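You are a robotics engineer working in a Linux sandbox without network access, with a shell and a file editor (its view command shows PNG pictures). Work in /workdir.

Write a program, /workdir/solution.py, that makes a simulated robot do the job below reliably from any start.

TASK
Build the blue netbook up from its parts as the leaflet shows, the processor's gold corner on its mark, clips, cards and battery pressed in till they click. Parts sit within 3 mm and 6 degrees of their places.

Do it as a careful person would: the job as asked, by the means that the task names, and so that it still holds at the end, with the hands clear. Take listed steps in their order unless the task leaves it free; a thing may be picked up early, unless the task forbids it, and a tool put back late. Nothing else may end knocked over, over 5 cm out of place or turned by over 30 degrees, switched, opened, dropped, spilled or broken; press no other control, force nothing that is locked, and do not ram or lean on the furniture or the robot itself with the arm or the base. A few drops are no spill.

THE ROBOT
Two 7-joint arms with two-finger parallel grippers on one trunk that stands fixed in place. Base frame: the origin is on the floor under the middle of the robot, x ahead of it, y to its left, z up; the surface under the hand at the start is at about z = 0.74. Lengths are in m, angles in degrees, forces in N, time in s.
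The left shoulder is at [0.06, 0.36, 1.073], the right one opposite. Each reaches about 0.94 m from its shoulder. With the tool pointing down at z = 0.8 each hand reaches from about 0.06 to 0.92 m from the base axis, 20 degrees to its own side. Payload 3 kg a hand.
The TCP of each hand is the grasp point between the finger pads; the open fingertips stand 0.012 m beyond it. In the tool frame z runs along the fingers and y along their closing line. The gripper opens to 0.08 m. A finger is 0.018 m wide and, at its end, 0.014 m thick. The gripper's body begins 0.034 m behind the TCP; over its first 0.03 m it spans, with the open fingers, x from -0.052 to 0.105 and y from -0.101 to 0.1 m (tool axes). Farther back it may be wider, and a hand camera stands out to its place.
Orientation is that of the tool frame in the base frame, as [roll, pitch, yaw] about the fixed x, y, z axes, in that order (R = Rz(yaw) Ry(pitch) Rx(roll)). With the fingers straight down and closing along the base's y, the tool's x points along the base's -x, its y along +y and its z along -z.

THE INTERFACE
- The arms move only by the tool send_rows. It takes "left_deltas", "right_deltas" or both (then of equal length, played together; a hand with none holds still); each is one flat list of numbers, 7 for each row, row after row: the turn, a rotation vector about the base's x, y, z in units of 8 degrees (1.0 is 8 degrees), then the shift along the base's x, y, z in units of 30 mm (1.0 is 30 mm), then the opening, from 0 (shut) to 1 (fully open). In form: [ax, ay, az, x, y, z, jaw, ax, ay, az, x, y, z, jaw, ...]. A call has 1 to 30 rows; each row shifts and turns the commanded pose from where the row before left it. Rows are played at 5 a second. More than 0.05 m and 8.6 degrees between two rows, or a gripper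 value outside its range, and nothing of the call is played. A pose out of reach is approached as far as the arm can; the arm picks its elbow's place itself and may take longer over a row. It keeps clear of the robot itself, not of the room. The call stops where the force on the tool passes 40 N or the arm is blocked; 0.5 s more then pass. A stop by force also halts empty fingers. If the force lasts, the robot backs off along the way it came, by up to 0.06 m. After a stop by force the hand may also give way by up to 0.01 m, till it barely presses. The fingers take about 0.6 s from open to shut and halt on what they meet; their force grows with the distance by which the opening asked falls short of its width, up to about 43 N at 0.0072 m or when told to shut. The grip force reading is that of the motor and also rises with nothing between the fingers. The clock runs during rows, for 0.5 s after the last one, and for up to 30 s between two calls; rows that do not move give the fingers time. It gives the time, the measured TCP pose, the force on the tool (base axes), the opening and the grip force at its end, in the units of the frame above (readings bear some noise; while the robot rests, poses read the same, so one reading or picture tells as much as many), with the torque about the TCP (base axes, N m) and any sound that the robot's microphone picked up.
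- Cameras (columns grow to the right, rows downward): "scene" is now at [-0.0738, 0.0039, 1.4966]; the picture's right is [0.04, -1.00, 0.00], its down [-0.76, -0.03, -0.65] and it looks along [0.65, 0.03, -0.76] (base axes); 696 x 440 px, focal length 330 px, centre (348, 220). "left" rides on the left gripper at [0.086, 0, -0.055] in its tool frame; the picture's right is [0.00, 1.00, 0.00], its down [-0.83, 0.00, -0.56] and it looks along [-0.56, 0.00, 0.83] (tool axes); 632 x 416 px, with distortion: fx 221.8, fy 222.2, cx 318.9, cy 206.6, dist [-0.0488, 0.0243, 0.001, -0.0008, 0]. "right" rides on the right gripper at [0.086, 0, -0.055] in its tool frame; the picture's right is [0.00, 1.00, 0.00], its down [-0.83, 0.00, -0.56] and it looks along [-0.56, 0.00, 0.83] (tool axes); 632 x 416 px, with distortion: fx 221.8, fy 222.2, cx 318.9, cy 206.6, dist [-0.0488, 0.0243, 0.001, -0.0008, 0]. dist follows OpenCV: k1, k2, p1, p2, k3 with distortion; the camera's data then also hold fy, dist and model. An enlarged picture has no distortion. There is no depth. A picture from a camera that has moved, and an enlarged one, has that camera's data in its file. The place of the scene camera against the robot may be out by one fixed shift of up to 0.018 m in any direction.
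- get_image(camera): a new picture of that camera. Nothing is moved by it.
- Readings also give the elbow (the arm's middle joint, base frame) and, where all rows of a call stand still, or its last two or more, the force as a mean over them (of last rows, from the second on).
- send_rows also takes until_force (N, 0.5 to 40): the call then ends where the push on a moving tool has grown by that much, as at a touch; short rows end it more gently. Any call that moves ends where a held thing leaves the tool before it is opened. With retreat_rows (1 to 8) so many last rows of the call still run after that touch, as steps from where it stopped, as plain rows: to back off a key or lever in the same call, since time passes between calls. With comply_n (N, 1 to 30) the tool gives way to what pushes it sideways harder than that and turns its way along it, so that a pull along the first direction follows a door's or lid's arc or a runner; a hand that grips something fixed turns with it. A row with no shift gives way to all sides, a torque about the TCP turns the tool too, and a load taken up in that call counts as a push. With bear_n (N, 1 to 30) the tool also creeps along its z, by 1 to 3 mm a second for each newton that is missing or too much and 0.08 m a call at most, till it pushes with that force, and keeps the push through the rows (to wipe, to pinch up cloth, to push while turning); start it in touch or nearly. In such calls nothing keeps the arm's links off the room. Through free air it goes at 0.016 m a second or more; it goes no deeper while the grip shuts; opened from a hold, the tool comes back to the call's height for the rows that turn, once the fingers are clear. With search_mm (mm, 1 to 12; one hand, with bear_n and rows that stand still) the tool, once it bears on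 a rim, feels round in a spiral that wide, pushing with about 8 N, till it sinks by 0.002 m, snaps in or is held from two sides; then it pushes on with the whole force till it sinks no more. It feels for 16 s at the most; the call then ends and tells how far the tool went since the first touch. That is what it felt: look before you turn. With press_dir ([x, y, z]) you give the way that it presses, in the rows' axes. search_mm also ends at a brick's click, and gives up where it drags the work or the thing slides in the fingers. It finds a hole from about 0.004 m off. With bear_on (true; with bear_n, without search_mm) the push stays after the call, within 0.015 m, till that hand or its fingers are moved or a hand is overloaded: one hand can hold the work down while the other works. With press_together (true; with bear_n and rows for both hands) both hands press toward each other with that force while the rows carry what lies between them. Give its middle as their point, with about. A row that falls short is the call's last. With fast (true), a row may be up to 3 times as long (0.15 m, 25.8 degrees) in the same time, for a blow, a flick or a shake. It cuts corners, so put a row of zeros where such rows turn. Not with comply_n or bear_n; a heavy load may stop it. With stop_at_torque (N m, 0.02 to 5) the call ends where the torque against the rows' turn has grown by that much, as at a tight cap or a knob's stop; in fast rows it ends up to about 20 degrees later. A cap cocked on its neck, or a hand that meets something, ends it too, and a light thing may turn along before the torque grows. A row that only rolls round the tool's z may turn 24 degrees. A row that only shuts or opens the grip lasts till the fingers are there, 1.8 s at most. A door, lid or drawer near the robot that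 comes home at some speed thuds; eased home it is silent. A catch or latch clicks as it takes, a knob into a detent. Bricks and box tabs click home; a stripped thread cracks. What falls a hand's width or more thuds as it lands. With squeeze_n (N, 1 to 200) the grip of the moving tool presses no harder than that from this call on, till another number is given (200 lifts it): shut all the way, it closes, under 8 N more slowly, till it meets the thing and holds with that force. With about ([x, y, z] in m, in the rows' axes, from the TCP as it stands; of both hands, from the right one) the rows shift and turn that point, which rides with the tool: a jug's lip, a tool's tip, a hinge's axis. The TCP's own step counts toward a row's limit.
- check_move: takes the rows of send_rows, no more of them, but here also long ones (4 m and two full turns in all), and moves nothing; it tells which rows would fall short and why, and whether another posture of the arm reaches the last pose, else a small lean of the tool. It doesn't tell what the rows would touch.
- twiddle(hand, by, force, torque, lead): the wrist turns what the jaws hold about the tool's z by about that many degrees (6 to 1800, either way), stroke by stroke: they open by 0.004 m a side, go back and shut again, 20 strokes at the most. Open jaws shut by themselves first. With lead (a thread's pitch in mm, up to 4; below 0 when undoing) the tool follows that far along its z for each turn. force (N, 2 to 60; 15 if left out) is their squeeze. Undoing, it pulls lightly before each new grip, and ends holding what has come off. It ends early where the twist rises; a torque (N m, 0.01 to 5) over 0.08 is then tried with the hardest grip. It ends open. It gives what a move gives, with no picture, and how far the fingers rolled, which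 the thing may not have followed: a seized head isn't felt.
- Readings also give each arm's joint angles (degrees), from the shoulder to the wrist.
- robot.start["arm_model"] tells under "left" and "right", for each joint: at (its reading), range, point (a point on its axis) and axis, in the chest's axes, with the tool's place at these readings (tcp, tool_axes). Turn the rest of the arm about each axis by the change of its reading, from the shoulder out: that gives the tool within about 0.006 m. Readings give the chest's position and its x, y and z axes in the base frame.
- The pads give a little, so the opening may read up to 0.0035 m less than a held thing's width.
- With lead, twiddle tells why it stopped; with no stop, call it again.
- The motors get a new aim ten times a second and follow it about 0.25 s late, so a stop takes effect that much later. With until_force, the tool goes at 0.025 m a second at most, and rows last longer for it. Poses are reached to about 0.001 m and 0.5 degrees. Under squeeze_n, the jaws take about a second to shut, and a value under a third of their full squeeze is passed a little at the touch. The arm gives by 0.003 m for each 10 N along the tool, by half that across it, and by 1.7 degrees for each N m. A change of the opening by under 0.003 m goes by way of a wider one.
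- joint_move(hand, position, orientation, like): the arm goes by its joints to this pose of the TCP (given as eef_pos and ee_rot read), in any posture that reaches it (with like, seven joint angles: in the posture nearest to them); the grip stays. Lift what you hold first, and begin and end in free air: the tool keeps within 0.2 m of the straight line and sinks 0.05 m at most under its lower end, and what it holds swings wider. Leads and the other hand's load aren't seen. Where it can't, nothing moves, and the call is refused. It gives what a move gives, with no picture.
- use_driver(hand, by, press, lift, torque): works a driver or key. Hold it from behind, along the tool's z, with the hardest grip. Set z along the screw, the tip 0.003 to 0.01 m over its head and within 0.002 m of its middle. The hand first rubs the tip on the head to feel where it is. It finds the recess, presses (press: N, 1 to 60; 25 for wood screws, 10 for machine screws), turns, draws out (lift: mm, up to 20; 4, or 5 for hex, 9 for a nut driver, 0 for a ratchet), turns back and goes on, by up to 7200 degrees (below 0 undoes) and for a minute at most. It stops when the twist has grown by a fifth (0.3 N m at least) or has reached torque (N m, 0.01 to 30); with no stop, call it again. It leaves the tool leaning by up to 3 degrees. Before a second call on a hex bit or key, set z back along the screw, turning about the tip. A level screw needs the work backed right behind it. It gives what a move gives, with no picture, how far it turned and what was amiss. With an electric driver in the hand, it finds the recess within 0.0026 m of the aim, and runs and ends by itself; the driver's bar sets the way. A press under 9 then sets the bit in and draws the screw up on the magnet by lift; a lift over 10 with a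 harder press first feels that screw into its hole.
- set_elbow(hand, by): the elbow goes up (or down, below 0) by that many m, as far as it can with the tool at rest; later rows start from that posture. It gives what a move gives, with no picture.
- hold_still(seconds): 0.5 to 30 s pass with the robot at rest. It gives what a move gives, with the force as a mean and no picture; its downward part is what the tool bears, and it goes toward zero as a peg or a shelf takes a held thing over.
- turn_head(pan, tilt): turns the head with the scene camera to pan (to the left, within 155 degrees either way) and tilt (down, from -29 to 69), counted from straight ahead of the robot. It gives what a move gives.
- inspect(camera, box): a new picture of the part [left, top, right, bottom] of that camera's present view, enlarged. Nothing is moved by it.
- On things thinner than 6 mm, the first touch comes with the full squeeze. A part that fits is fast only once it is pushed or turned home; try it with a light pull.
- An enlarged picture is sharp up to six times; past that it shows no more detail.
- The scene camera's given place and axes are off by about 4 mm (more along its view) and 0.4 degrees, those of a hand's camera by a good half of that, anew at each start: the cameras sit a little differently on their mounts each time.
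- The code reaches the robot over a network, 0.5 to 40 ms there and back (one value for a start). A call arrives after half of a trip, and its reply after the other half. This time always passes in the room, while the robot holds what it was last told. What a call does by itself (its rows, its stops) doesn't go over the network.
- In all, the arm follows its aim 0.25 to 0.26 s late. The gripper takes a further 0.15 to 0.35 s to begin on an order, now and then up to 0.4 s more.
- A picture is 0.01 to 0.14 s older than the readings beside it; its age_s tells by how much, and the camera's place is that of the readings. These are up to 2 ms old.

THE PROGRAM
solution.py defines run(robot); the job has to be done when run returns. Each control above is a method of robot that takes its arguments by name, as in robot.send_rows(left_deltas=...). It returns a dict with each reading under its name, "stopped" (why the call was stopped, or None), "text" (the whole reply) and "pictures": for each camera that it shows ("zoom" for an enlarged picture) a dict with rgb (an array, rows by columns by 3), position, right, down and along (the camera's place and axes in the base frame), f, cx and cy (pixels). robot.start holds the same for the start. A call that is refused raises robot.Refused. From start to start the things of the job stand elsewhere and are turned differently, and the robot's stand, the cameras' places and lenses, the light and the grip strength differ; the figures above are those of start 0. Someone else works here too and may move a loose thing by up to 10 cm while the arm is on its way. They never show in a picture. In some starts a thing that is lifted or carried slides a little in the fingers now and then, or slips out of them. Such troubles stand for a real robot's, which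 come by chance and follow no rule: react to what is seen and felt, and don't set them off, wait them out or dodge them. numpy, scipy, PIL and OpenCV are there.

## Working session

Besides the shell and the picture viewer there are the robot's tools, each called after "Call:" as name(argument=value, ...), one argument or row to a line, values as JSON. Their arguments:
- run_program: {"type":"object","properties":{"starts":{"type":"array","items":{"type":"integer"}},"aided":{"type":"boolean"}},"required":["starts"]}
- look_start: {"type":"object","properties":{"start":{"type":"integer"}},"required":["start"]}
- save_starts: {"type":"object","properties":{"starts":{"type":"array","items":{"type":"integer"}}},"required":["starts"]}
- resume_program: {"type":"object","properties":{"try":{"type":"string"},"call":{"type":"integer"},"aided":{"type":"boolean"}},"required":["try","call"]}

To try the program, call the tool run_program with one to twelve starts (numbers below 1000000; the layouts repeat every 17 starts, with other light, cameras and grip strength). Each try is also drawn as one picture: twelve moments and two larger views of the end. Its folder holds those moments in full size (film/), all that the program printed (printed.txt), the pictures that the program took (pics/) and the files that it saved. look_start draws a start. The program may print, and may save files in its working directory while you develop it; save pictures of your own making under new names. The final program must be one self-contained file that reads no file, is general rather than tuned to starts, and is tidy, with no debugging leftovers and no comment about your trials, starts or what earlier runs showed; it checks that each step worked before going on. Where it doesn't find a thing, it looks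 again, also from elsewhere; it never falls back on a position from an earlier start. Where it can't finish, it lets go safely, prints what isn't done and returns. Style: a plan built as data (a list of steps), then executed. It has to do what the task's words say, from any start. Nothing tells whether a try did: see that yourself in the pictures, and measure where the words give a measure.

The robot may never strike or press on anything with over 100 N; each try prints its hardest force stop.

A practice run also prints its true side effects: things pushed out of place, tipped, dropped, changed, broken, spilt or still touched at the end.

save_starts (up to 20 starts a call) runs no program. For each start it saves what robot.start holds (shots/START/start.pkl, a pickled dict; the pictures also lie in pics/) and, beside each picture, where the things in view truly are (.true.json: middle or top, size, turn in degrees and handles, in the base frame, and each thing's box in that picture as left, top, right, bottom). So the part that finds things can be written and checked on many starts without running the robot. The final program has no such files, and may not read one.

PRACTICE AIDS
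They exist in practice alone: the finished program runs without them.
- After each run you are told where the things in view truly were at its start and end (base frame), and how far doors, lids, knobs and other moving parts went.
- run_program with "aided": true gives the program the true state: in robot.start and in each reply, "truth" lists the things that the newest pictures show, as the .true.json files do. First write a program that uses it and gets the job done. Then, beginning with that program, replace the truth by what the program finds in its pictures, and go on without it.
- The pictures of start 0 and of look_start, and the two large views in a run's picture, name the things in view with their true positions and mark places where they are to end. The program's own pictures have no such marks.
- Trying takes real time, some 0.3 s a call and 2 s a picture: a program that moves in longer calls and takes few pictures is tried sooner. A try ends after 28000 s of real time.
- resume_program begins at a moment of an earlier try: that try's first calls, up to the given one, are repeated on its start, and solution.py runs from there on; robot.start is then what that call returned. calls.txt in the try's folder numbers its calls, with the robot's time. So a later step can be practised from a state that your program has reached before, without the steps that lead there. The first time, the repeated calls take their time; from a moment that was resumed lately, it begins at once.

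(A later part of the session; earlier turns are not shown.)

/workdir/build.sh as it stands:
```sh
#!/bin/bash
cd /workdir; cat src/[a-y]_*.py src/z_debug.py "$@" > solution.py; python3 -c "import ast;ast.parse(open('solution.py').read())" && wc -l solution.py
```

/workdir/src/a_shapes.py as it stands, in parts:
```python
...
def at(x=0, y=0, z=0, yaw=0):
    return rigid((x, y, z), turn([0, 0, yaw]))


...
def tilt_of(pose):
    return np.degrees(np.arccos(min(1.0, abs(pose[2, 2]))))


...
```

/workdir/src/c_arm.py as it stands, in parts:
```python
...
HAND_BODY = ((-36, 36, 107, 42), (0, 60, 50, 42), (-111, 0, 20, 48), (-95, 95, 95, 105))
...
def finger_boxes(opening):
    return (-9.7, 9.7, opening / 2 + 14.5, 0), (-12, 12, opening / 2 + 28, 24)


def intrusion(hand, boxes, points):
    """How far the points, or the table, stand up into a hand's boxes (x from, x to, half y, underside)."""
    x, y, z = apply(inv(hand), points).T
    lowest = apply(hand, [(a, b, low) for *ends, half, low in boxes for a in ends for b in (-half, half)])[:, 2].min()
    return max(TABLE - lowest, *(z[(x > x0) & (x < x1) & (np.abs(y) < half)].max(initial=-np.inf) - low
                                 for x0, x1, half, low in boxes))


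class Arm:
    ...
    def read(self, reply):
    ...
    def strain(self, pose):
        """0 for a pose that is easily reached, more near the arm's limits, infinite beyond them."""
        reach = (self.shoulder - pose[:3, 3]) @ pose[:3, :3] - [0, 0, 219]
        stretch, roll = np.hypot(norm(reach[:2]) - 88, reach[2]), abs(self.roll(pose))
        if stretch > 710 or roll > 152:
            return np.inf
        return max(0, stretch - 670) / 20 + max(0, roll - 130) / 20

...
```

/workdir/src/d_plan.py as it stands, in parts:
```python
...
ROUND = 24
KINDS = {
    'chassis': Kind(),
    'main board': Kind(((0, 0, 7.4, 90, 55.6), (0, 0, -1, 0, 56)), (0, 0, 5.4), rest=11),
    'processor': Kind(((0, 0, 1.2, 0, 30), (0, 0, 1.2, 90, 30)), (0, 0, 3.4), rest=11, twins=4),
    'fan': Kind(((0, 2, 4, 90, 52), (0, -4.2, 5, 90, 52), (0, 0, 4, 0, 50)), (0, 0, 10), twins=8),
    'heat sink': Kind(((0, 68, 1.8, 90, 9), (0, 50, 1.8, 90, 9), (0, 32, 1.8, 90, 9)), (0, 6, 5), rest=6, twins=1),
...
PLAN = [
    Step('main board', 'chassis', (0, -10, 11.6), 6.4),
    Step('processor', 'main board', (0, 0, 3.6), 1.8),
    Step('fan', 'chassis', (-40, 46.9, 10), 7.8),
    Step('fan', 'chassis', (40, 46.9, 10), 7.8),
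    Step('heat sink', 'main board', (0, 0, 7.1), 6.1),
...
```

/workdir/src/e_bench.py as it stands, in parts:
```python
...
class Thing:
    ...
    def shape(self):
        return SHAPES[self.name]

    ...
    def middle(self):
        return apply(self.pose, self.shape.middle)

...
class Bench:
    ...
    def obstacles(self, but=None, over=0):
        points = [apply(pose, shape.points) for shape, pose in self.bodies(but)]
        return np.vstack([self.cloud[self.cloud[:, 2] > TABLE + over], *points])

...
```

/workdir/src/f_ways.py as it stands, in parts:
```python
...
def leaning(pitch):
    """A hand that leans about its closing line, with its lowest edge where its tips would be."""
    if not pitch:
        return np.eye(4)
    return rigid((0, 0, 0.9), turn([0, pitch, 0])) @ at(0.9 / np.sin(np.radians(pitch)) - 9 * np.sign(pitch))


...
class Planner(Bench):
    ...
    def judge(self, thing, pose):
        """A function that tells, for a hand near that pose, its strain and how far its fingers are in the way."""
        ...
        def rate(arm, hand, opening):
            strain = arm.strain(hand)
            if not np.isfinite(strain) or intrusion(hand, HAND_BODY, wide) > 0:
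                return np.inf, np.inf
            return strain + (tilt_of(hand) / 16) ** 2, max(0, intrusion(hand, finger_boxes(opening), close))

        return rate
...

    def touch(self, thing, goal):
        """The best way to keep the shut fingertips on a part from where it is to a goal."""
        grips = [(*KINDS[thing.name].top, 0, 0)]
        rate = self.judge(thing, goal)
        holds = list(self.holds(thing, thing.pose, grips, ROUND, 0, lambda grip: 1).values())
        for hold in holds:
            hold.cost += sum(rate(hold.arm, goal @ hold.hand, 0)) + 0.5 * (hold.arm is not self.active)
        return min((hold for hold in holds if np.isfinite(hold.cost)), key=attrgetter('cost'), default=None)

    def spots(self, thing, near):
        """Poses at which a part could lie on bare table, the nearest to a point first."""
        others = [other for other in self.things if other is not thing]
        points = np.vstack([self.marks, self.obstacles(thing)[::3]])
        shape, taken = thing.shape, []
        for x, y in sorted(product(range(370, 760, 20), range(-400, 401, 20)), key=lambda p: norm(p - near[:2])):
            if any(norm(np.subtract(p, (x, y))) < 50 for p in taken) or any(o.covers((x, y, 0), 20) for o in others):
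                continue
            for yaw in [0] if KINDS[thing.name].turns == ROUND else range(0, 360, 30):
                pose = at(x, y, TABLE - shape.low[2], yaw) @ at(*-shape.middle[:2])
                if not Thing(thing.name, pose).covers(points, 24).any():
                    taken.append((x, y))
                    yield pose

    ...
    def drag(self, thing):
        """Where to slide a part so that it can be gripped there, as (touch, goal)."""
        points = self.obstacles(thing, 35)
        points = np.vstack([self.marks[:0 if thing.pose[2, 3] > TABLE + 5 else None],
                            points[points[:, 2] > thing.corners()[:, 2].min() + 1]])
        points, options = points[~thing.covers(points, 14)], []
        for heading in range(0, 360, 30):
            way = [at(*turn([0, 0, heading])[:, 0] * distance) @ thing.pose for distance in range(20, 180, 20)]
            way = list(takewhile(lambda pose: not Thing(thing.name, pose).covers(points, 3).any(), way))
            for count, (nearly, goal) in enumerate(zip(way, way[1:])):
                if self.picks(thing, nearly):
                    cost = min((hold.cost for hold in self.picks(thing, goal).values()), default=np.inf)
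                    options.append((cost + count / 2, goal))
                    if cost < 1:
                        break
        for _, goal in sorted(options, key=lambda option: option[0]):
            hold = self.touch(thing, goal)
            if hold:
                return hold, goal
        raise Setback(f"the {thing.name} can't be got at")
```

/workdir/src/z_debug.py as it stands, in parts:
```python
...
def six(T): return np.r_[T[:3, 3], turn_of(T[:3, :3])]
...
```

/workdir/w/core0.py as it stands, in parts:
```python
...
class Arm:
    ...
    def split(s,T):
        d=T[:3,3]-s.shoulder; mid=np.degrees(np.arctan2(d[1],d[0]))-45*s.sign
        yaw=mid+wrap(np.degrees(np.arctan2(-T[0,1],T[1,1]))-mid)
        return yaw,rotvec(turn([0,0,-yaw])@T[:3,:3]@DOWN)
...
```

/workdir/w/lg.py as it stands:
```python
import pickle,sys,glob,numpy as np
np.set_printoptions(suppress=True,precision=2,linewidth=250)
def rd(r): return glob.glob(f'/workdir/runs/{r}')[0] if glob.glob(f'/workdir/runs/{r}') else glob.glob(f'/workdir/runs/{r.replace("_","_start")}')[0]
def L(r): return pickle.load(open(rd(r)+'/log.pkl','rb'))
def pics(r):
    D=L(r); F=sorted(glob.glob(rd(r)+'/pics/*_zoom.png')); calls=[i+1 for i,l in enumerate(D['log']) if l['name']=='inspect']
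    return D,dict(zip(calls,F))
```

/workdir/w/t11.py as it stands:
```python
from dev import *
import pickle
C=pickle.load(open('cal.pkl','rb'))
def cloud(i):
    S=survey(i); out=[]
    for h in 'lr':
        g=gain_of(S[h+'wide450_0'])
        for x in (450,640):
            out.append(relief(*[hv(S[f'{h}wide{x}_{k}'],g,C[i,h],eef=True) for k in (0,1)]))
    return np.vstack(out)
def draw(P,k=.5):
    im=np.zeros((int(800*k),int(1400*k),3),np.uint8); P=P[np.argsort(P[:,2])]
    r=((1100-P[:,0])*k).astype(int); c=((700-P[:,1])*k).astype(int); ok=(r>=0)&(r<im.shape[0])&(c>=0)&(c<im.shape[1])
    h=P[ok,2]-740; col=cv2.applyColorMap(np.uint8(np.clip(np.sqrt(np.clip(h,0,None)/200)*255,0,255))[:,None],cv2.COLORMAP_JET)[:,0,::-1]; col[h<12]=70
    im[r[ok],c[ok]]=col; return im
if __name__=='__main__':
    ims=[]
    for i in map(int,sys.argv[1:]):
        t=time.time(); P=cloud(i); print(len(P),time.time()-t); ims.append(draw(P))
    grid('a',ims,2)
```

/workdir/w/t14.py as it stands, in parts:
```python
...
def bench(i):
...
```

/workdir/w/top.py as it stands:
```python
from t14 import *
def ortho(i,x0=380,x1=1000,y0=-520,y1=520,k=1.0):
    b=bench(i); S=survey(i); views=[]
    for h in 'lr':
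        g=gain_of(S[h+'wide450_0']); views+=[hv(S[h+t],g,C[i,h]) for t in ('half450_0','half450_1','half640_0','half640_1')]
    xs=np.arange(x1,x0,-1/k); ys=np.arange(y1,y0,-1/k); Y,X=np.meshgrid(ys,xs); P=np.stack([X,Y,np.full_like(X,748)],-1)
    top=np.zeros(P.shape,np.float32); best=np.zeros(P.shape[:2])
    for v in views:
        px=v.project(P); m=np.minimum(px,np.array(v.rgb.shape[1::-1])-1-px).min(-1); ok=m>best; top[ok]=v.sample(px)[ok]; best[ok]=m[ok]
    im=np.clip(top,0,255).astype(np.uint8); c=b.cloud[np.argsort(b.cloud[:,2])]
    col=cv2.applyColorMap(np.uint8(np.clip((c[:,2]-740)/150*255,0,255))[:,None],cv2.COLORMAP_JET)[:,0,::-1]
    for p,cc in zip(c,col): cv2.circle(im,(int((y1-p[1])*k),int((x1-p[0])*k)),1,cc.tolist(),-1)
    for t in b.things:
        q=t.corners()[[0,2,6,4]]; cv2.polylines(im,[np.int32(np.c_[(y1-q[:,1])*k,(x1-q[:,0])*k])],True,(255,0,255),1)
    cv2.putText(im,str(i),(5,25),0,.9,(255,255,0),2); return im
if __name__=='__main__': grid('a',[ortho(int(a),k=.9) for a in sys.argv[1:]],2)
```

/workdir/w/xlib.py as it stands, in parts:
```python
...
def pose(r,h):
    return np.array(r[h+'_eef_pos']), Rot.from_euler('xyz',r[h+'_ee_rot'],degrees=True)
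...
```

```bash
cd /workdir/w; export OMP_NUM_THREADS=1; (python3 t14.py 7 8 > /tmp/o1 2>&1 &) ; sed -i 's|^    for t in b.things:|    for p in b.marks: cv2.circle(im,(int((y1-p[1])*k),int((x1-p[0])*k)),0,(255,0,0),-1)\n    for t in b.things:|' top.py; python3 top.py 2 10 14 6
cat > t16.py <<'E'
from t14 import *
for i,name,xy in ((2,'fan',(904,335)),(10,'battery',(866,146)),(14,'clip',(536,-436))):
    b=bench(i); t=min((t for t in b.things if t.name==name),key=lambda t:norm(t.middle[:2]-xy))
    k=[s.part for s in PLAN].index(name)
    for s in PLAN[:k]:
        x=next(x for x in b.things if x.name==s.part and not x.built_in); x.pose=next(t for t in b.things if t.name==s.base).pose@at(*s.seat); x.built_in=True
    print(i,name,six(t.pose),'touch',b.touch(t,t.pose))
    for arm in b.arms:
      for pitch in (-22,-30,-37,-45,22,30,37,45):
        r=[]
        for yaw in range(0,360,15):
            h=at(*t.middle[:2],t.pose[2,3]+t.shape.high[2],yaw)@leaning(pitch)
            if np.isfinite(arm.strain(h)): r.append((round(intrusion(h,HAND_BODY,b.obstacles(t))),yaw,[round(intrusion(h,[x],b.obstacles(t))) for x in HAND_BODY]))
        if r: print('  ',arm.side,pitch,sorted(r)[0])
E
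python3 t16.py
```

```text
2 fan [904.44 335.31 737.95   0.    -0.   -74.  ] touch None
   left -22 (22, 0, [22, -50, -14, -41])
   left -30 (17, 0, [17, -49, 1, -46])
   left -37 (15, 0, [12, -47, 15, -40])
   left -45 (30, 0, [8, -44, 30, -21])
   left 22 (22, 180, [22, -17, -56, -41])
   left 30 (17, 180, [17, -13, -54, -46])
   left 37 (12, 180, [12, -10, -52, -40])
   left 45 (8, 180, [8, -2, -48, -21])
10 battery [861.38 145.59 740.92  -0.    -0.   -89.95] touch Hold(cost=np.float64(5.673782493832323), arm=<dev.Arm object at 0x7f687be88cd0>, grip=(0, 0, 10.4, 0, 0), hand=array([[ 0.25, -0.97, -0.07,  1.38],
       [ 0.93,  0.26, -0.25,  5.15],
       [ 0.26,  0.  ,  0.97, 12.73],
       [ 0.  ,  0.  ,  0.  ,  1.  ]]), lift=0)
   left -22 (-18, 0, [-40, -49, -18, -76])
   left -30 (-2, 0, [-34, -52, -2, -59])
   left -37 (12, 0, [-29, -50, 12, -43])
   left -45 (27, 0, [-22, -47, 27, -25])
   left 22 (-31, 150, [-40, -31, -41, -76])
   left 30 (-22, 150, [-34, -22, -53, -59])
   left 37 (-14, 150, [-29, -14, -55, -43])
   left 45 (-5, 150, [-22, -5, -52, -25])
14 clip [ 535.7  -436.35  739.9    -0.      0.      0.  ] touch None
   right -22 (13, 270, [-1, 13, 3, -50])
   right -30 (8, 315, [-10, 8, 4, -45])
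   right -37 (18, 315, [-12, 1, 18, -29])
   right -45 (33, 0, [28, 25, 33, -19])
   right 22 (7, 90, [-1, -11, 7, -50])
   right 30 (-1, 105, [-16, -2, -1, -45])
   right 37 (8, 90, [-23, 8, -7, -29])
   right 45 (18, 165, [18, 8, -14, -19])
```

View /workdir/w/a.png

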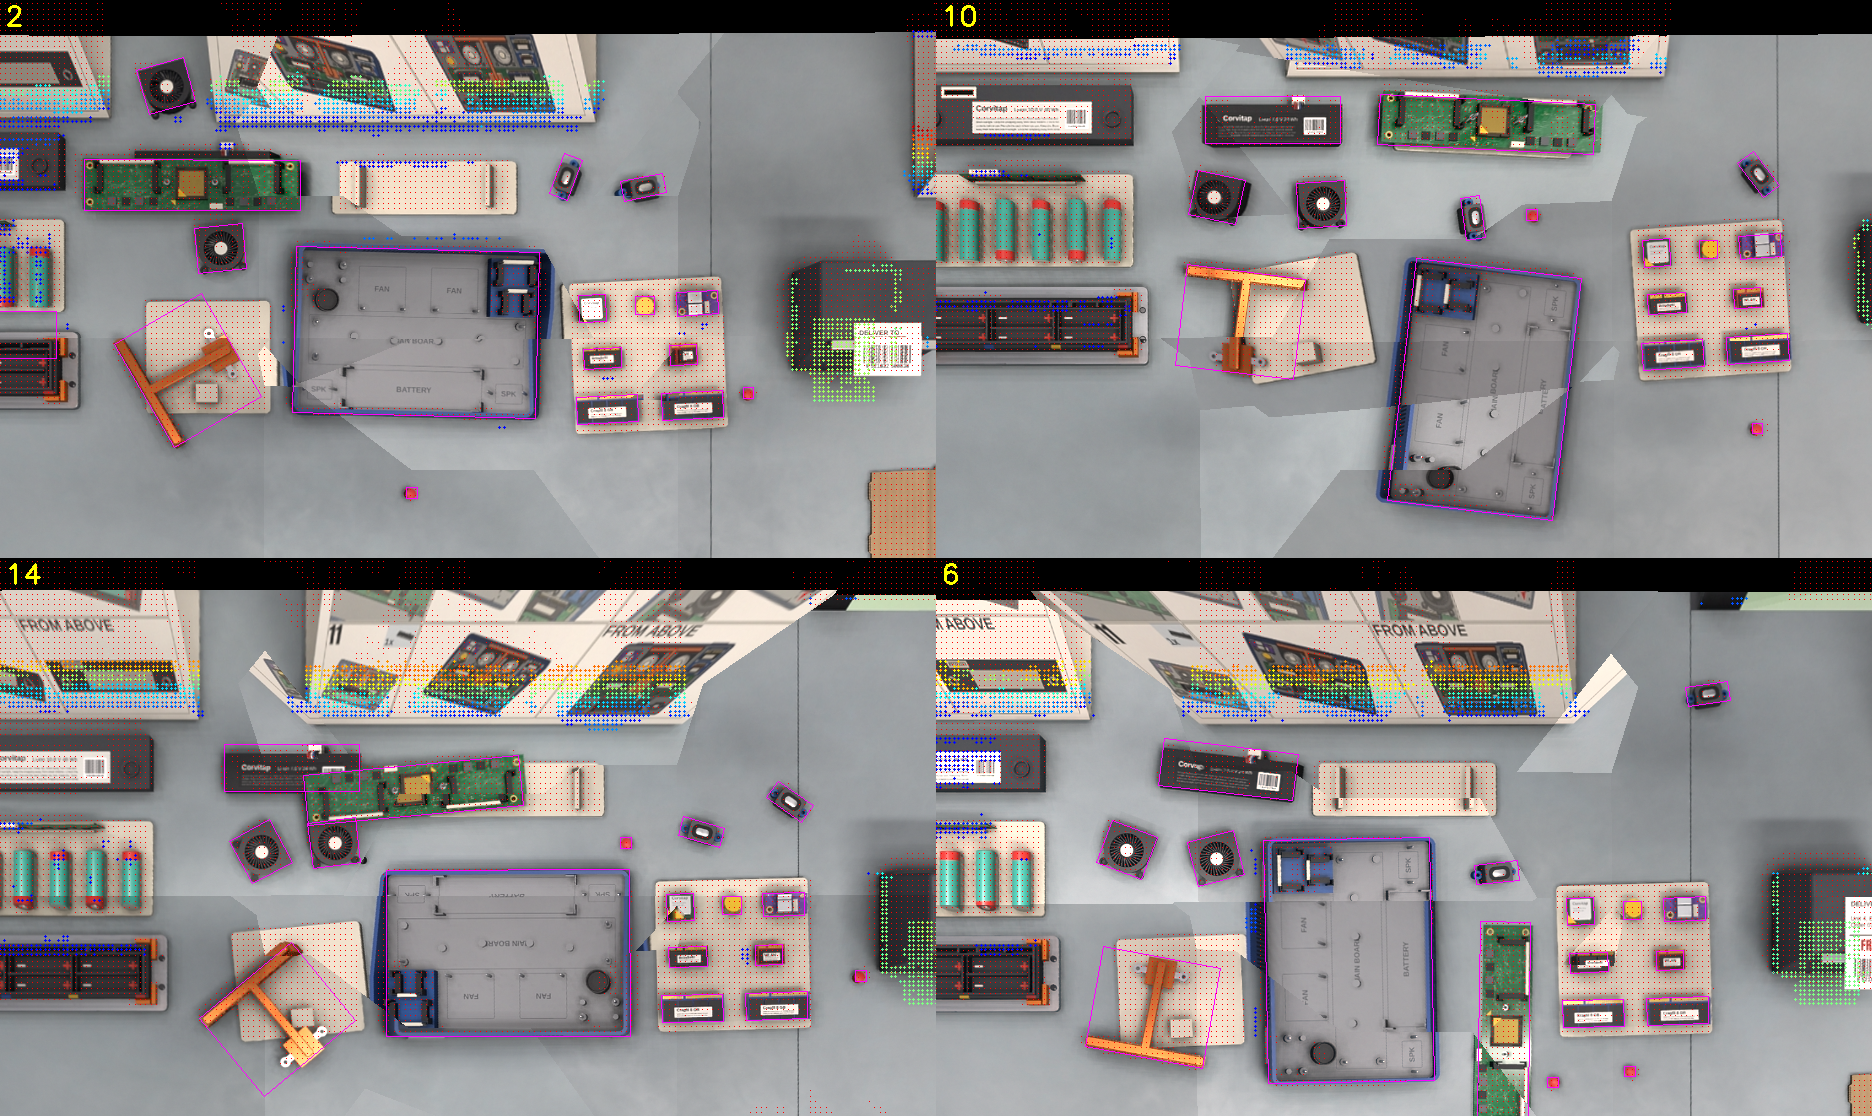

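```bash
cd /workdir; python3 - <<'E'
s=open('src/f_ways.py').read()
s=s.replace('''            if not np.isfinite(strain) or intrusion(hand, HAND_BODY, wide) > 0:
                return np.inf, np.inf
            return strain + (tilt_of(hand) / 16) ** 2, max(0, intrusion(hand, finger_boxes(opening), close))
''','''            squeeze = intrusion(hand, HAND_BODY, wide) if np.isfinite(strain) else np.inf
            if squeeze > 4:
                return np.inf, np.inf
            return (strain + max(0, squeeze + 2) + (tilt_of(hand) / 16) ** 2,
                    max(0, intrusion(hand, finger_boxes(opening), close)))
''')
a=s.index("    def touch("); b=s.index("    def spots(")
s=s[:a]+'''    def touch(self, thing, goal):
        """The best way to keep the shut fingertips on a part from where it is to a goal, at its middle if possible."""
        rate, (x, y, _) = self.judge(thing, goal), (thing.shape.high - thing.shape.low) * 0.36
        for offsets in ([(0, 0)], [(x, 0), (-x, 0), (0, y), (0, -y)]):
            holds = []
            for point in (at(*offset) @ at(*KINDS[thing.name].top) for offset in offsets):
                for hold in self.holds(thing, thing.pose @ point, [(0, 0, 0, 0, 0)], ROUND, 0, lambda grip: 1).values():
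                    hold.hand = point @ hold.hand
                    hold.cost += sum(rate(hold.arm, goal @ hold.hand, 0)) + 0.5 * (hold.arm is not self.active)
                    holds += [hold] if np.isfinite(hold.cost) else []
            if holds:
                return min(holds, key=attrgetter('cost'))
        return None

'''+s[b:]
s=s.replace('''            if hold:
                return hold, goal
        raise''','''            if hold:
                return hold, goal
        self.things.remove(thing)
        raise''').replace("sorted(options, key=lambda option: option[0]):","sorted(options, key=lambda option: option[0])[:8]:")
open('src/f_ways.py','w').write(s)
E
cd w; export OMP_NUM_THREADS=1; cat /tmp/o1; python3 t16.py | grep touch | cut -c1-120;  python3 t14.py 0 6 14; cd ..; ./build.sh
```

```text
7 mai l1p8|sto r6d6|USB r3d2|spea MISSING|bat l2p8 6s
2 fan [904.44 335.31 737.95   0.    -0.   -74.  ] touch Hold(cost=np.float64(15.485403447395015), arm=<dev.Arm object at
10 battery [861.38 145.59 740.92  -0.    -0.   -89.95] touch Hold(cost=np.float64(5.673782493832328), arm=<dev.Arm objec
14 clip [ 535.7  -436.35  739.9    -0.      0.      0.  ] touch Hold(cost=np.float64(14.179553783427929), arm=<dev.Arm o
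0 sto l6d6|USB relay r6p22[630. -60.] l3d2|spe r2p8|bat drag[-20.  35.] p0 l1p8 12s
6 sto l6d6|USB relay r1[ 690. -160.] r2d2|bat drag[-30.  52.] p0 l1p8 9s
14 cli drag[ 0. 40.] p30 r0|sto r7d6|USB r3d2|bat l3p8 7s
1378 solution.py
```

Call:
run_program(
  starts=[0,2,3,6,10,14],
)

```text
start 0: the program ran to its end; ended at 958 s after 664 calls; force stops 0; side effects: none; picture: runs/012_start0/film.png
truly, at the start (base frame, m): blue netbook chassis middle [0.514, 0.105, 0.753], turned -151.0 degrees; green main board middle [0.73, 0.097, 0.758], turned -92.0 degrees; netbook processor middle [0.609, -0.142, 0.753], turned -113.0 degrees; blower fan middle [0.671, 0.388, 0.745], turned 138.0 degrees; blower fan middle [0.636, 0.297, 0.745], turned -97.0 degrees; copper heat sink middle [0.507, 0.366, 0.746], turned 6.0 degrees; purple usb board middle [0.563, -0.248, 0.755], turned -113.0 degrees; yellow clock cell middle [0.586, -0.195, 0.753], turned -113.0 degrees; grey netbook speaker middle [0.72, -0.181, 0.745], turned 168.0 degrees; grey netbook speaker middle [0.822, -0.213, 0.745], turned 136.0 degrees; red retaining clip middle [0.739, -0.138, 0.743], turned 15.0 degrees; red retaining clip middle [0.716, -0.049, 0.743], turned 76.0 degrees; blue memory module middle [0.5, -0.106, 0.753], turned -113.0 degrees; blue memory module middle [0.463, -0.193, 0.753], turned -113.0 degrees; black storage card middle [0.554, -0.126, 0.753], turned -113.0 degrees; red wireless card middle [0.518, -0.209, 0.753], turned -113.0 degrees
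truly, at the end (base frame, m): blue netbook chassis middle [0.518, 0.099, 0.753], turned -149.0 degrees; green main board middle [0.513, 0.108, 0.758], turned -149.0 degrees; netbook processor middle [0.513, 0.108, 0.757], turned -149.0 degrees; blower fan middle [0.507, 0.039, 0.755], turned -150.0 degrees; blower fan middle [0.577, 0.08, 0.755], turned -149.0 degrees; copper heat sink middle [0.534, 0.074, 0.757], turned -149.0 degrees; purple usb board middle [0.63, 0.0, 0.744], turned 30.0 degrees; yellow clock cell middle [0.623, 0.122, 0.76], turned 97.0 degrees; grey netbook speaker middle [0.72, -0.181, 0.745], turned 168.0 degrees; grey netbook speaker middle [0.822, -0.213, 0.745], turned 136.0 degrees; red retaining clip middle [0.49, 0.095, 0.764], turned 75.0 degrees; red retaining clip middle [0.535, 0.121, 0.764], turned 1.0 degrees; blue memory module middle [0.576, 0.139, 0.758], turned -149.0 degrees; blue memory module middle [0.456, 0.067, 0.758], turned -149.0 degrees; black storage card middle [0.465, -0.009, 0.762], turned -149.0 degrees; red wireless card middle [0.449, 0.018, 0.762], turned -150.0 degrees
clock cell: the hand doesn't get there
USB board: row 1 steps farther than a row can; nothing moved
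USB board: the hand doesn't get there
USB board: the hand doesn't get there
USB board: the hand doesn't get there
USB board: the hand doesn't get there
USB board: the hand doesn't get there
USB board: the hand doesn't get there
USB board: row 1 steps farther than a row can; nothing moved
USB board: row 1 steps farther than a row can; nothing moved
USB board: the hand doesn't get there
USB board: the hand doesn't get there
Not put in: USB board, speaker, speaker, battery
real 1730 cpu 240 calls 661

start 2: the program ran to its end; ended at 1175 s after 552 calls; force stops 0; side effects: none; picture: runs/012_start2/film.png
truly, at the start (base frame, m): blue netbook chassis middle [0.631, 0.058, 0.753], turned -91.0 degrees; green main board middle [0.795, 0.306, 0.758], turned -90.0 degrees; netbook processor middle [0.658, -0.138, 0.753], turned -87.0 degrees; blower fan middle [0.904, 0.335, 0.745], turned -74.0 degrees; blower fan middle [0.725, 0.275, 0.745], turned -84.0 degrees; copper heat sink middle [0.588, 0.31, 0.746], turned 31.0 degrees; purple usb board middle [0.664, -0.254, 0.755], turned -87.0 degrees; yellow clock cell middle [0.661, -0.196, 0.753], turned -87.0 degrees; grey netbook speaker middle [0.792, -0.195, 0.745], turned -79.0 degrees; grey netbook speaker middle [0.803, -0.108, 0.745], turned -20.0 degrees; red retaining clip middle [0.563, -0.311, 0.743], turned -100.0 degrees; blue memory module middle [0.545, -0.155, 0.753], turned -87.0 degrees; blue memory module middle [0.549, -0.249, 0.753], turned -87.0 degrees; black storage card middle [0.601, -0.149, 0.753], turned -87.0 degrees; red wireless card middle [0.606, -0.239, 0.753], turned -87.0 degrees; slim netbook battery middle [0.817, 0.295, 0.745], turned -90.0 degrees
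truly, at the end (base frame, m): blue netbook chassis middle [0.631, 0.061, 0.753], turned -91.0 degrees; green main board middle [0.621, 0.061, 0.758], turned -91.0 degrees; netbook processor middle [0.621, 0.062, 0.757], turned -92.0 degrees; blower fan middle [0.904, 0.335, 0.745], turned -74.0 degrees; blower fan middle [0.679, 0.099, 0.755], turned -92.0 degrees; copper heat sink middle [0.588, 0.31, 0.746], turned 31.0 degrees; purple usb board middle [0.664, -0.254, 0.755], turned -87.0 degrees; yellow clock cell middle [0.661, -0.196, 0.753], turned -87.0 degrees; grey netbook speaker middle [0.792, -0.195, 0.745], turned -79.0 degrees; grey netbook speaker middle [0.803, -0.108, 0.745], turned -20.0 degrees; red retaining clip middle [0.563, -0.311, 0.743], turned -100.0 degrees; blue memory module middle [0.545, -0.155, 0.753], turned -87.0 degrees; blue memory module middle [0.549, -0.249, 0.753], turned -87.0 degrees; black storage card middle [0.601, -0.149, 0.753], turned -87.0 degrees; red wireless card middle [0.606, -0.239, 0.753], turned -87.0 degrees; slim netbook battery middle [0.817, 0.295, 0.745], turned -90.0 degrees
fan: the fan can't be got at
fan: the fan can't be got at
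fan: no fan is seen
fan: no fan is seen
fan: the fan can't be got at
fan: the fan can't be got at
fan: no fan is seen
fan: the fan can't be got at
fan: the fan can't be got at
fan: the fan can't be got at
fan: no fan is seen
fan: the fan can't be got at
Not put in: fan, heat sink, clip, clip, memory module, memory module, wireless card, storage card, clock cell, USB board, speaker, speaker, battery
real 2412 cpu 920 calls 552

start 3: the program ran to its end; ended at 908 s after 600 calls; force stops 0; side effects: lt speaker0 is still touched; picture: runs/012_start3/film.png
truly, at the start (base frame, m): blue netbook chassis middle [0.539, 0.035, 0.753], turned 159.0 degrees; green main board middle [0.767, -0.089, 0.755], turned -101.0 degrees; netbook processor middle [0.69, -0.144, 0.753], turned -89.0 degrees; blower fan middle [0.734, 0.39, 0.745], turned 95.0 degrees; blower fan middle [0.736, 0.236, 0.745], turned -70.0 degrees; copper heat sink middle [0.558, 0.277, 0.75], turned -106.0 degrees; purple usb board middle [0.693, -0.26, 0.755], turned -89.0 degrees; yellow clock cell middle [0.692, -0.202, 0.753], turned -89.0 degrees; grey netbook speaker middle [0.815, -0.27, 0.745], turned -138.0 degrees; grey netbook speaker middle [0.827, -0.342, 0.745], turned -86.0 degrees; red retaining clip middle [0.435, -0.23, 0.743], turned -103.0 degrees; red retaining clip middle [0.85, -0.186, 0.743], turned -179.0 degrees; blue memory module middle [0.576, -0.158, 0.753], turned -89.0 degrees; blue memory module middle [0.579, -0.252, 0.753], turned -89.0 degrees; black storage card middle [0.633, -0.154, 0.753], turned -89.0 degrees; red wireless card middle [0.636, -0.244, 0.753], turned -89.0 degrees
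truly, at the end (base frame, m): blue netbook chassis middle [0.543, 0.029, 0.753], turned 158.0 degrees; green main board middle [0.547, 0.038, 0.758], turned 158.0 degrees; netbook processor middle [0.548, 0.038, 0.757], turned 158.0 degrees; blower fan middle [0.489, 0.0, 0.755], turned 158.0 degrees; blower fan middle [0.563, -0.029, 0.755], turned 158.0 degrees; copper heat sink middle [0.533, 0.001, 0.757], turned 159.0 degrees; purple usb board middle [0.616, -0.069, 0.76], turned 159.0 degrees; yellow clock cell middle [0.625, -0.04, 0.76], turned 66.0 degrees; grey netbook speaker middle [0.328, -0.499, 0.991], turned 180.0 degrees; grey netbook speaker middle [0.827, -0.342, 0.745], turned -86.0 degrees; red retaining clip middle [0.572, 0.029, 0.764], turned 41.0 degrees; red retaining clip middle [0.523, 0.048, 0.764], turned 129.0 degrees; blue memory module middle [0.61, 0.007, 0.758], turned 158.0 degrees; blue memory module middle [0.48, 0.059, 0.758], turned 158.0 degrees; black storage card middle [0.425, 0.005, 0.762], turned 158.0 degrees; red wireless card middle [0.436, 0.034, 0.762], turned 158.0 degrees
clock cell: the chassis has moved
speaker: row 1 steps farther than a row can; nothing moved
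speaker: row 1 steps farther than a row can; nothing moved
speaker: row 1 steps farther than a row can; nothing moved
speaker: row 1 steps farther than a row can; nothing moved
speaker: row 1 steps farther than a row can; nothing moved
speaker: row 1 steps farther than a row can; nothing moved
speaker: row 1 steps farther than a row can; nothing moved
speaker: row 1 steps farther than a row can; nothing moved
speaker: row 1 steps farther than a row can; nothing moved
speaker: row 1 steps farther than a row can; nothing moved
speaker: row 1 steps farther than a row can; nothing moved
speaker: row 1 steps farther than a row can; nothing moved
While withdrawing: row 1 steps farther than a row can; nothing moved
Not put in: speaker, speaker, battery
real 1681 cpu 257 calls 587

start 6: the program ran to its end; ended at 1179 s after 773 calls; force stops 0; side effects: none; picture: runs/012_start6/film.png
truly, at the start (base frame, m): blue netbook chassis middle [0.553, 0.061, 0.753], turned 1.0 degrees; green main board middle [0.475, -0.111, 0.747], turned 179.0 degrees; netbook processor middle [0.607, -0.196, 0.753], turned -88.0 degrees; blower fan middle [0.676, 0.308, 0.745], turned -111.0 degrees; blower fan middle [0.666, 0.209, 0.745], turned -76.0 degrees; copper heat sink middle [0.501, 0.278, 0.746], turned 80.0 degrees; purple usb board middle [0.61, -0.312, 0.755], turned -88.0 degrees; yellow clock cell middle [0.609, -0.254, 0.753], turned -88.0 degrees; grey netbook speaker middle [0.65, -0.103, 0.745], turned 96.0 degrees; grey netbook speaker middle [0.849, -0.338, 0.745], turned 99.0 degrees; red retaining clip middle [0.43, -0.251, 0.743], turned 12.0 degrees; red retaining clip middle [0.417, -0.165, 0.743], turned 104.0 degrees; blue memory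 module middle [0.494, -0.21, 0.753], turned -88.0 degrees; blue memory module middle [0.496, -0.304, 0.753], turned -88.0 degrees; black storage card middle [0.551, -0.205, 0.753], turned -88.0 degrees; red wireless card middle [0.553, -0.295, 0.753], turned -88.0 degrees
truly, at the end (base frame, m): blue netbook chassis middle [0.549, 0.073, 0.753], turned -1.0 degrees; green main board middle [0.549, 0.063, 0.758], turned -1.0 degrees; netbook processor middle [0.549, 0.063, 0.757], turned -1.0 degrees; blower fan middle [0.59, 0.119, 0.755], turned 0.0 degrees; blower fan middle [0.51, 0.12, 0.755], turned -1.0 degrees; copper heat sink middle [0.55, 0.104, 0.757], turned -1.0 degrees; purple usb board middle [0.447, 0.138, 0.76], turned -1.0 degrees; yellow clock cell middle [0.448, 0.108, 0.76], turned 118.0 degrees; grey netbook speaker middle [0.443, 0.008, 0.755], turned -1.0 degrees; grey netbook speaker middle [0.653, 0.005, 0.755], turned -1.0 degrees; red retaining clip middle [0.575, 0.063, 0.764], turned 10.0 degrees; red retaining clip middle [0.523, 0.064, 0.764], turned 104.0 degrees; blue memory module middle [0.479, 0.071, 0.758], turned -1.0 degrees; blue memory module middle [0.619, 0.068, 0.758], turned -1.0 degrees; black storage card middle [0.651, 0.137, 0.762], turned -1.0 degrees; red wireless card middle [0.651, 0.106, 0.762], turned -1.0 degrees
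main board: the main board wasn't gripped
clip: the clip has moved
All the parts are in.
real 2066 cpu 267 calls 773

start 10: the program ran to its end; ended at 985 s after 663 calls; force stops 0; side effects: none; picture: runs/012_start10/film.png
truly, at the start (base frame, m): blue netbook chassis middle [0.567, -0.09, 0.753], turned -7.0 degrees; green main board middle [0.862, -0.092, 0.758], turned -93.0 degrees; netbook processor middle [0.719, -0.281, 0.753], turned -86.0 degrees; blower fan middle [0.781, 0.208, 0.745], turned -102.0 degrees; blower fan middle [0.773, 0.091, 0.745], turned -87.0 degrees; copper heat sink middle [0.642, 0.182, 0.746], turned -97.0 degrees; purple usb board middle [0.726, -0.396, 0.755], turned -86.0 degrees; yellow clock cell middle [0.722, -0.338, 0.753], turned -86.0 degrees; grey netbook speaker middle [0.758, -0.077, 0.745], turned -172.0 degrees; grey netbook speaker middle [0.806, -0.394, 0.745], turned -143.0 degrees; red retaining clip middle [0.524, -0.393, 0.743], turned -104.0 degrees; red retaining clip middle [0.762, -0.142, 0.743], turned 101.0 degrees; blue memory module middle [0.606, -0.299, 0.753], turned -86.0 degrees; blue memory module middle [0.612, -0.393, 0.753], turned -86.0 degrees; black storage card middle [0.662, -0.292, 0.753], turned -86.0 degrees; red wireless card middle [0.668, -0.382, 0.753], turned -86.0 degrees
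truly, at the end (base frame, m): blue netbook chassis middle [0.567, -0.086, 0.753], turned -7.0 degrees; green main board middle [0.565, -0.095, 0.758], turned -7.0 degrees; netbook processor middle [0.565, -0.095, 0.757], turned -7.0 degrees; blower fan middle [0.612, -0.044, 0.755], turned -7.0 degrees; blower fan middle [0.533, -0.035, 0.755], turned -7.0 degrees; copper heat sink middle [0.57, -0.055, 0.757], turned -7.0 degrees; purple usb board middle [0.472, -0.01, 0.76], turned -7.0 degrees; yellow clock cell middle [0.469, -0.041, 0.76], turned -18.0 degrees; grey netbook speaker middle [0.455, -0.139, 0.755], turned 173.0 degrees; grey netbook speaker middle [0.663, -0.164, 0.755], turned 173.0 degrees; red retaining clip middle [0.591, -0.098, 0.764], turned -36.0 degrees; red retaining clip middle [0.54, -0.092, 0.764], turned -55.0 degrees; blue memory module middle [0.497, -0.081, 0.758], turned -7.0 degrees; blue memory module middle [0.636, -0.098, 0.758], turned -7.0 degrees; black storage card middle [0.675, -0.032, 0.762], turned -6.0 degrees; red wireless card middle [0.671, -0.063, 0.762], turned -7.0 degrees
wireless card: the wireless card wasn't gripped
battery: the battery can't be got at
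All the parts are in.
real 1860 cpu 272 calls 663

start 14: the program ran to its end; ended at 1721 s after 1021 calls; force stops 0; side effects: none; picture: runs/012_start14/film.png
truly, at the start (base frame, m): blue netbook chassis middle [0.561, -0.045, 0.753], turned 90.0 degrees; green main board middle [0.742, 0.06, 0.758], turned 95.0 degrees; netbook processor middle [0.612, -0.236, 0.753], turned -89.0 degrees; blower fan middle [0.674, 0.23, 0.745], turned -152.0 degrees; blower fan middle [0.684, 0.149, 0.745], turned -83.0 degrees; copper heat sink middle [0.488, 0.209, 0.75], turned -50.0 degrees; purple usb board middle [0.615, -0.352, 0.755], turned -89.0 degrees; yellow clock cell middle [0.614, -0.294, 0.753], turned -89.0 degrees; grey netbook speaker middle [0.696, -0.26, 0.745], turned -105.0 degrees; grey netbook speaker middle [0.73, -0.358, 0.745], turned -125.0 degrees; red retaining clip middle [0.684, -0.175, 0.743], turned 159.0 degrees; red retaining clip middle [0.535, -0.437, 0.743], turned -171.0 degrees; blue memory module middle [0.499, -0.25, 0.753], turned -89.0 degrees; blue memory module middle [0.501, -0.344, 0.753], turned -89.0 degrees; black storage card middle [0.556, -0.245, 0.753], turned -89.0 degrees; red wireless card middle [0.558, -0.335, 0.753], turned -89.0 degrees
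truly, at the end (base frame, m): blue netbook chassis middle [0.559, -0.048, 0.753], turned 90.0 degrees; green main board middle [0.569, -0.048, 0.758], turned 91.0 degrees; netbook processor middle [0.569, -0.048, 0.757], turned 90.0 degrees; blower fan middle [0.512, -0.009, 0.755], turned 90.0 degrees; blower fan middle [0.513, -0.089, 0.755], turned 91.0 degrees; copper heat sink middle [0.53, -0.048, 0.757], turned 90.0 degrees; purple usb board middle [0.496, -0.151, 0.76], turned 90.0 degrees; yellow clock cell middle [0.526, -0.15, 0.76], turned -74.0 degrees; grey netbook speaker middle [0.626, -0.153, 0.755], turned -89.0 degrees; grey netbook speaker middle [0.624, 0.057, 0.755], turned -90.0 degrees; red retaining clip middle [0.57, -0.074, 0.764], turned -141.0 degrees; red retaining clip middle [0.569, -0.022, 0.764], turned -26.0 degrees; blue memory module middle [0.564, -0.118, 0.758], turned 91.0 degrees; blue memory module middle [0.563, 0.022, 0.758], turned 91.0 degrees; black storage card middle [0.493, 0.052, 0.762], turned 90.0 degrees; red wireless card middle [0.524, 0.052, 0.762], turned 90.0 degrees
heat sink: the heat sink slipped out of the fingers
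heat sink: the heat sink isn't where it was
heat sink: no heat sink is seen
heat sink: no heat sink is seen
heat sink: no heat sink is seen
heat sink: no heat sink is seen
heat sink: no heat sink is seen
heat sink: no heat sink is seen
memory module: the memory module slipped out of the fingers
memory module: the memory module can't be got at
All the parts are in.
real 3107 cpu 661 calls 1021
```

```bash
cd /workdir/w; cat > cl.py <<'E'
# cl.py run first last : calls in brief
from lg import *
D=L(sys.argv[1]); a,b=map(int,sys.argv[2:4])
for i in range(a,b+1):
    l=D['log'][i-1]; r=l['reply']
    if l['name']=='inspect': print(i,'pic'); continue
    s='left' if 'left_deltas' in l['args'] or l['args'].get('hand')=='left' else 'right'; d=np.reshape(l['args'].get(s+'_deltas',[0]*7),(-1,7))
    print(i,s[0],len(d),(d[:,3:6].sum(0)*30).round(),(d[:,:3].sum(0)*8).round(),'->',(np.array(r[s+'_eef_pos'])*1000).round(),np.round(r[s+'_ee_rot']),'w%.1f'%(r[s+'_width']*1000),'J',np.round(r[s+'_joint angles']) if len(sys.argv)>4 else '',(r['stopped'] or '')[:70],r.get('heard') or '', ' '.join(x for x in r['text'].split('\n') if 'short' in x or 'reach' in x)[:200])
E
grep -n -B3 "SETBACK" ../runs/012_start0/notes.txt | cut -c1-140 | head -24; grep -B3 -m2 "SETBACK" ../runs/012_start3/notes.txt | cut -c1-140
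```

```text
200- 458  682   follow 0.77 [ 0.1   0.03 -0.14]
201- 461  684   in hand 0.55 [ 0.03  0.14  0.29 -0.06  0.64 -0.  ]
202- 461  684   follow 0.76 [ 0.05 -0.02 -0.01]
203: 464  687 SETBACK the hand doesn't get there
--
225- 526  786  three [ 368.32  -98.65    0.06   -0.16    0.51 -149.01]
226- 526  786  close 0.74 [-0.45 -0.13  0.  ] 0.00
227- 531  793  grip True -1.00 [ 0.41 -0.56 -0.09 -0.03  0.3   0.1 ] [ 0.6 -0.3 -0.1]
228: 534  798 SETBACK row 1 steps farther than a row can; nothing moved
--
230- 544  820  move right 2.93 (-3.5, 0, 3.7, 90, 15.2) 0.00 0 2.50
231- 547  824  three [611.08  -0.38  -0.26   0.09  -0.14  29.55]
232- 547  824  close 0.85 [-0.13  0.08 -0.07] 0.00
233: 551  828 SETBACK the hand doesn't get there
--
235- 556  832  move right 2.94 (-3.5, 0, 3.7, 90, 15.2) 0.00 0 2.50
236- 559  837  three [611.15  -0.35  -0.3   -0.08  -0.14  29.48]
237- 559  837  close 0.84 [ 0.01  0.22 -0.02] -0.00
238: 563  841 SETBACK the hand doesn't get there
--
240- 568  844  move right 2.93 (-3.5, 0, 3.7, 90, 15.2) 0.00 0 2.50
241- 571  849  three [611.07  -0.22  -0.08   0.04  -0.12  29.5 ]
242- 571  849  close 0.89 [-0.02  0.02 -0.04] 0.00
243: 575  853 SETBACK the hand doesn't get there
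 466  680   lower 1.40 [-0.44  1.03  3.9   0.03  0.01  0.27] [ 0.9  0.3 -0.7] 4
 469  681   in hand 0.75 [ 1.3   0.13 -0.56 -0.05  1.41 -0.  ]
 469  681   follow 0.38 [ 0. -0. -0.]
 469  681 SETBACK the chassis has moved
--
 565  845  three [ 814.86 -269.89    0.02    0.03   -0.23   41.76]
 565  845  close 0.74 [-0.05  0.17 -0.04] 0.00
 571  852  grip False -0.90 [-0.41  0.07 -0.    0.1   0.2  -0.02] [ 0.5 -0.4 -0.8]
 574  857 SETBACK row 1 steps farther than a row can; nothing moved
```

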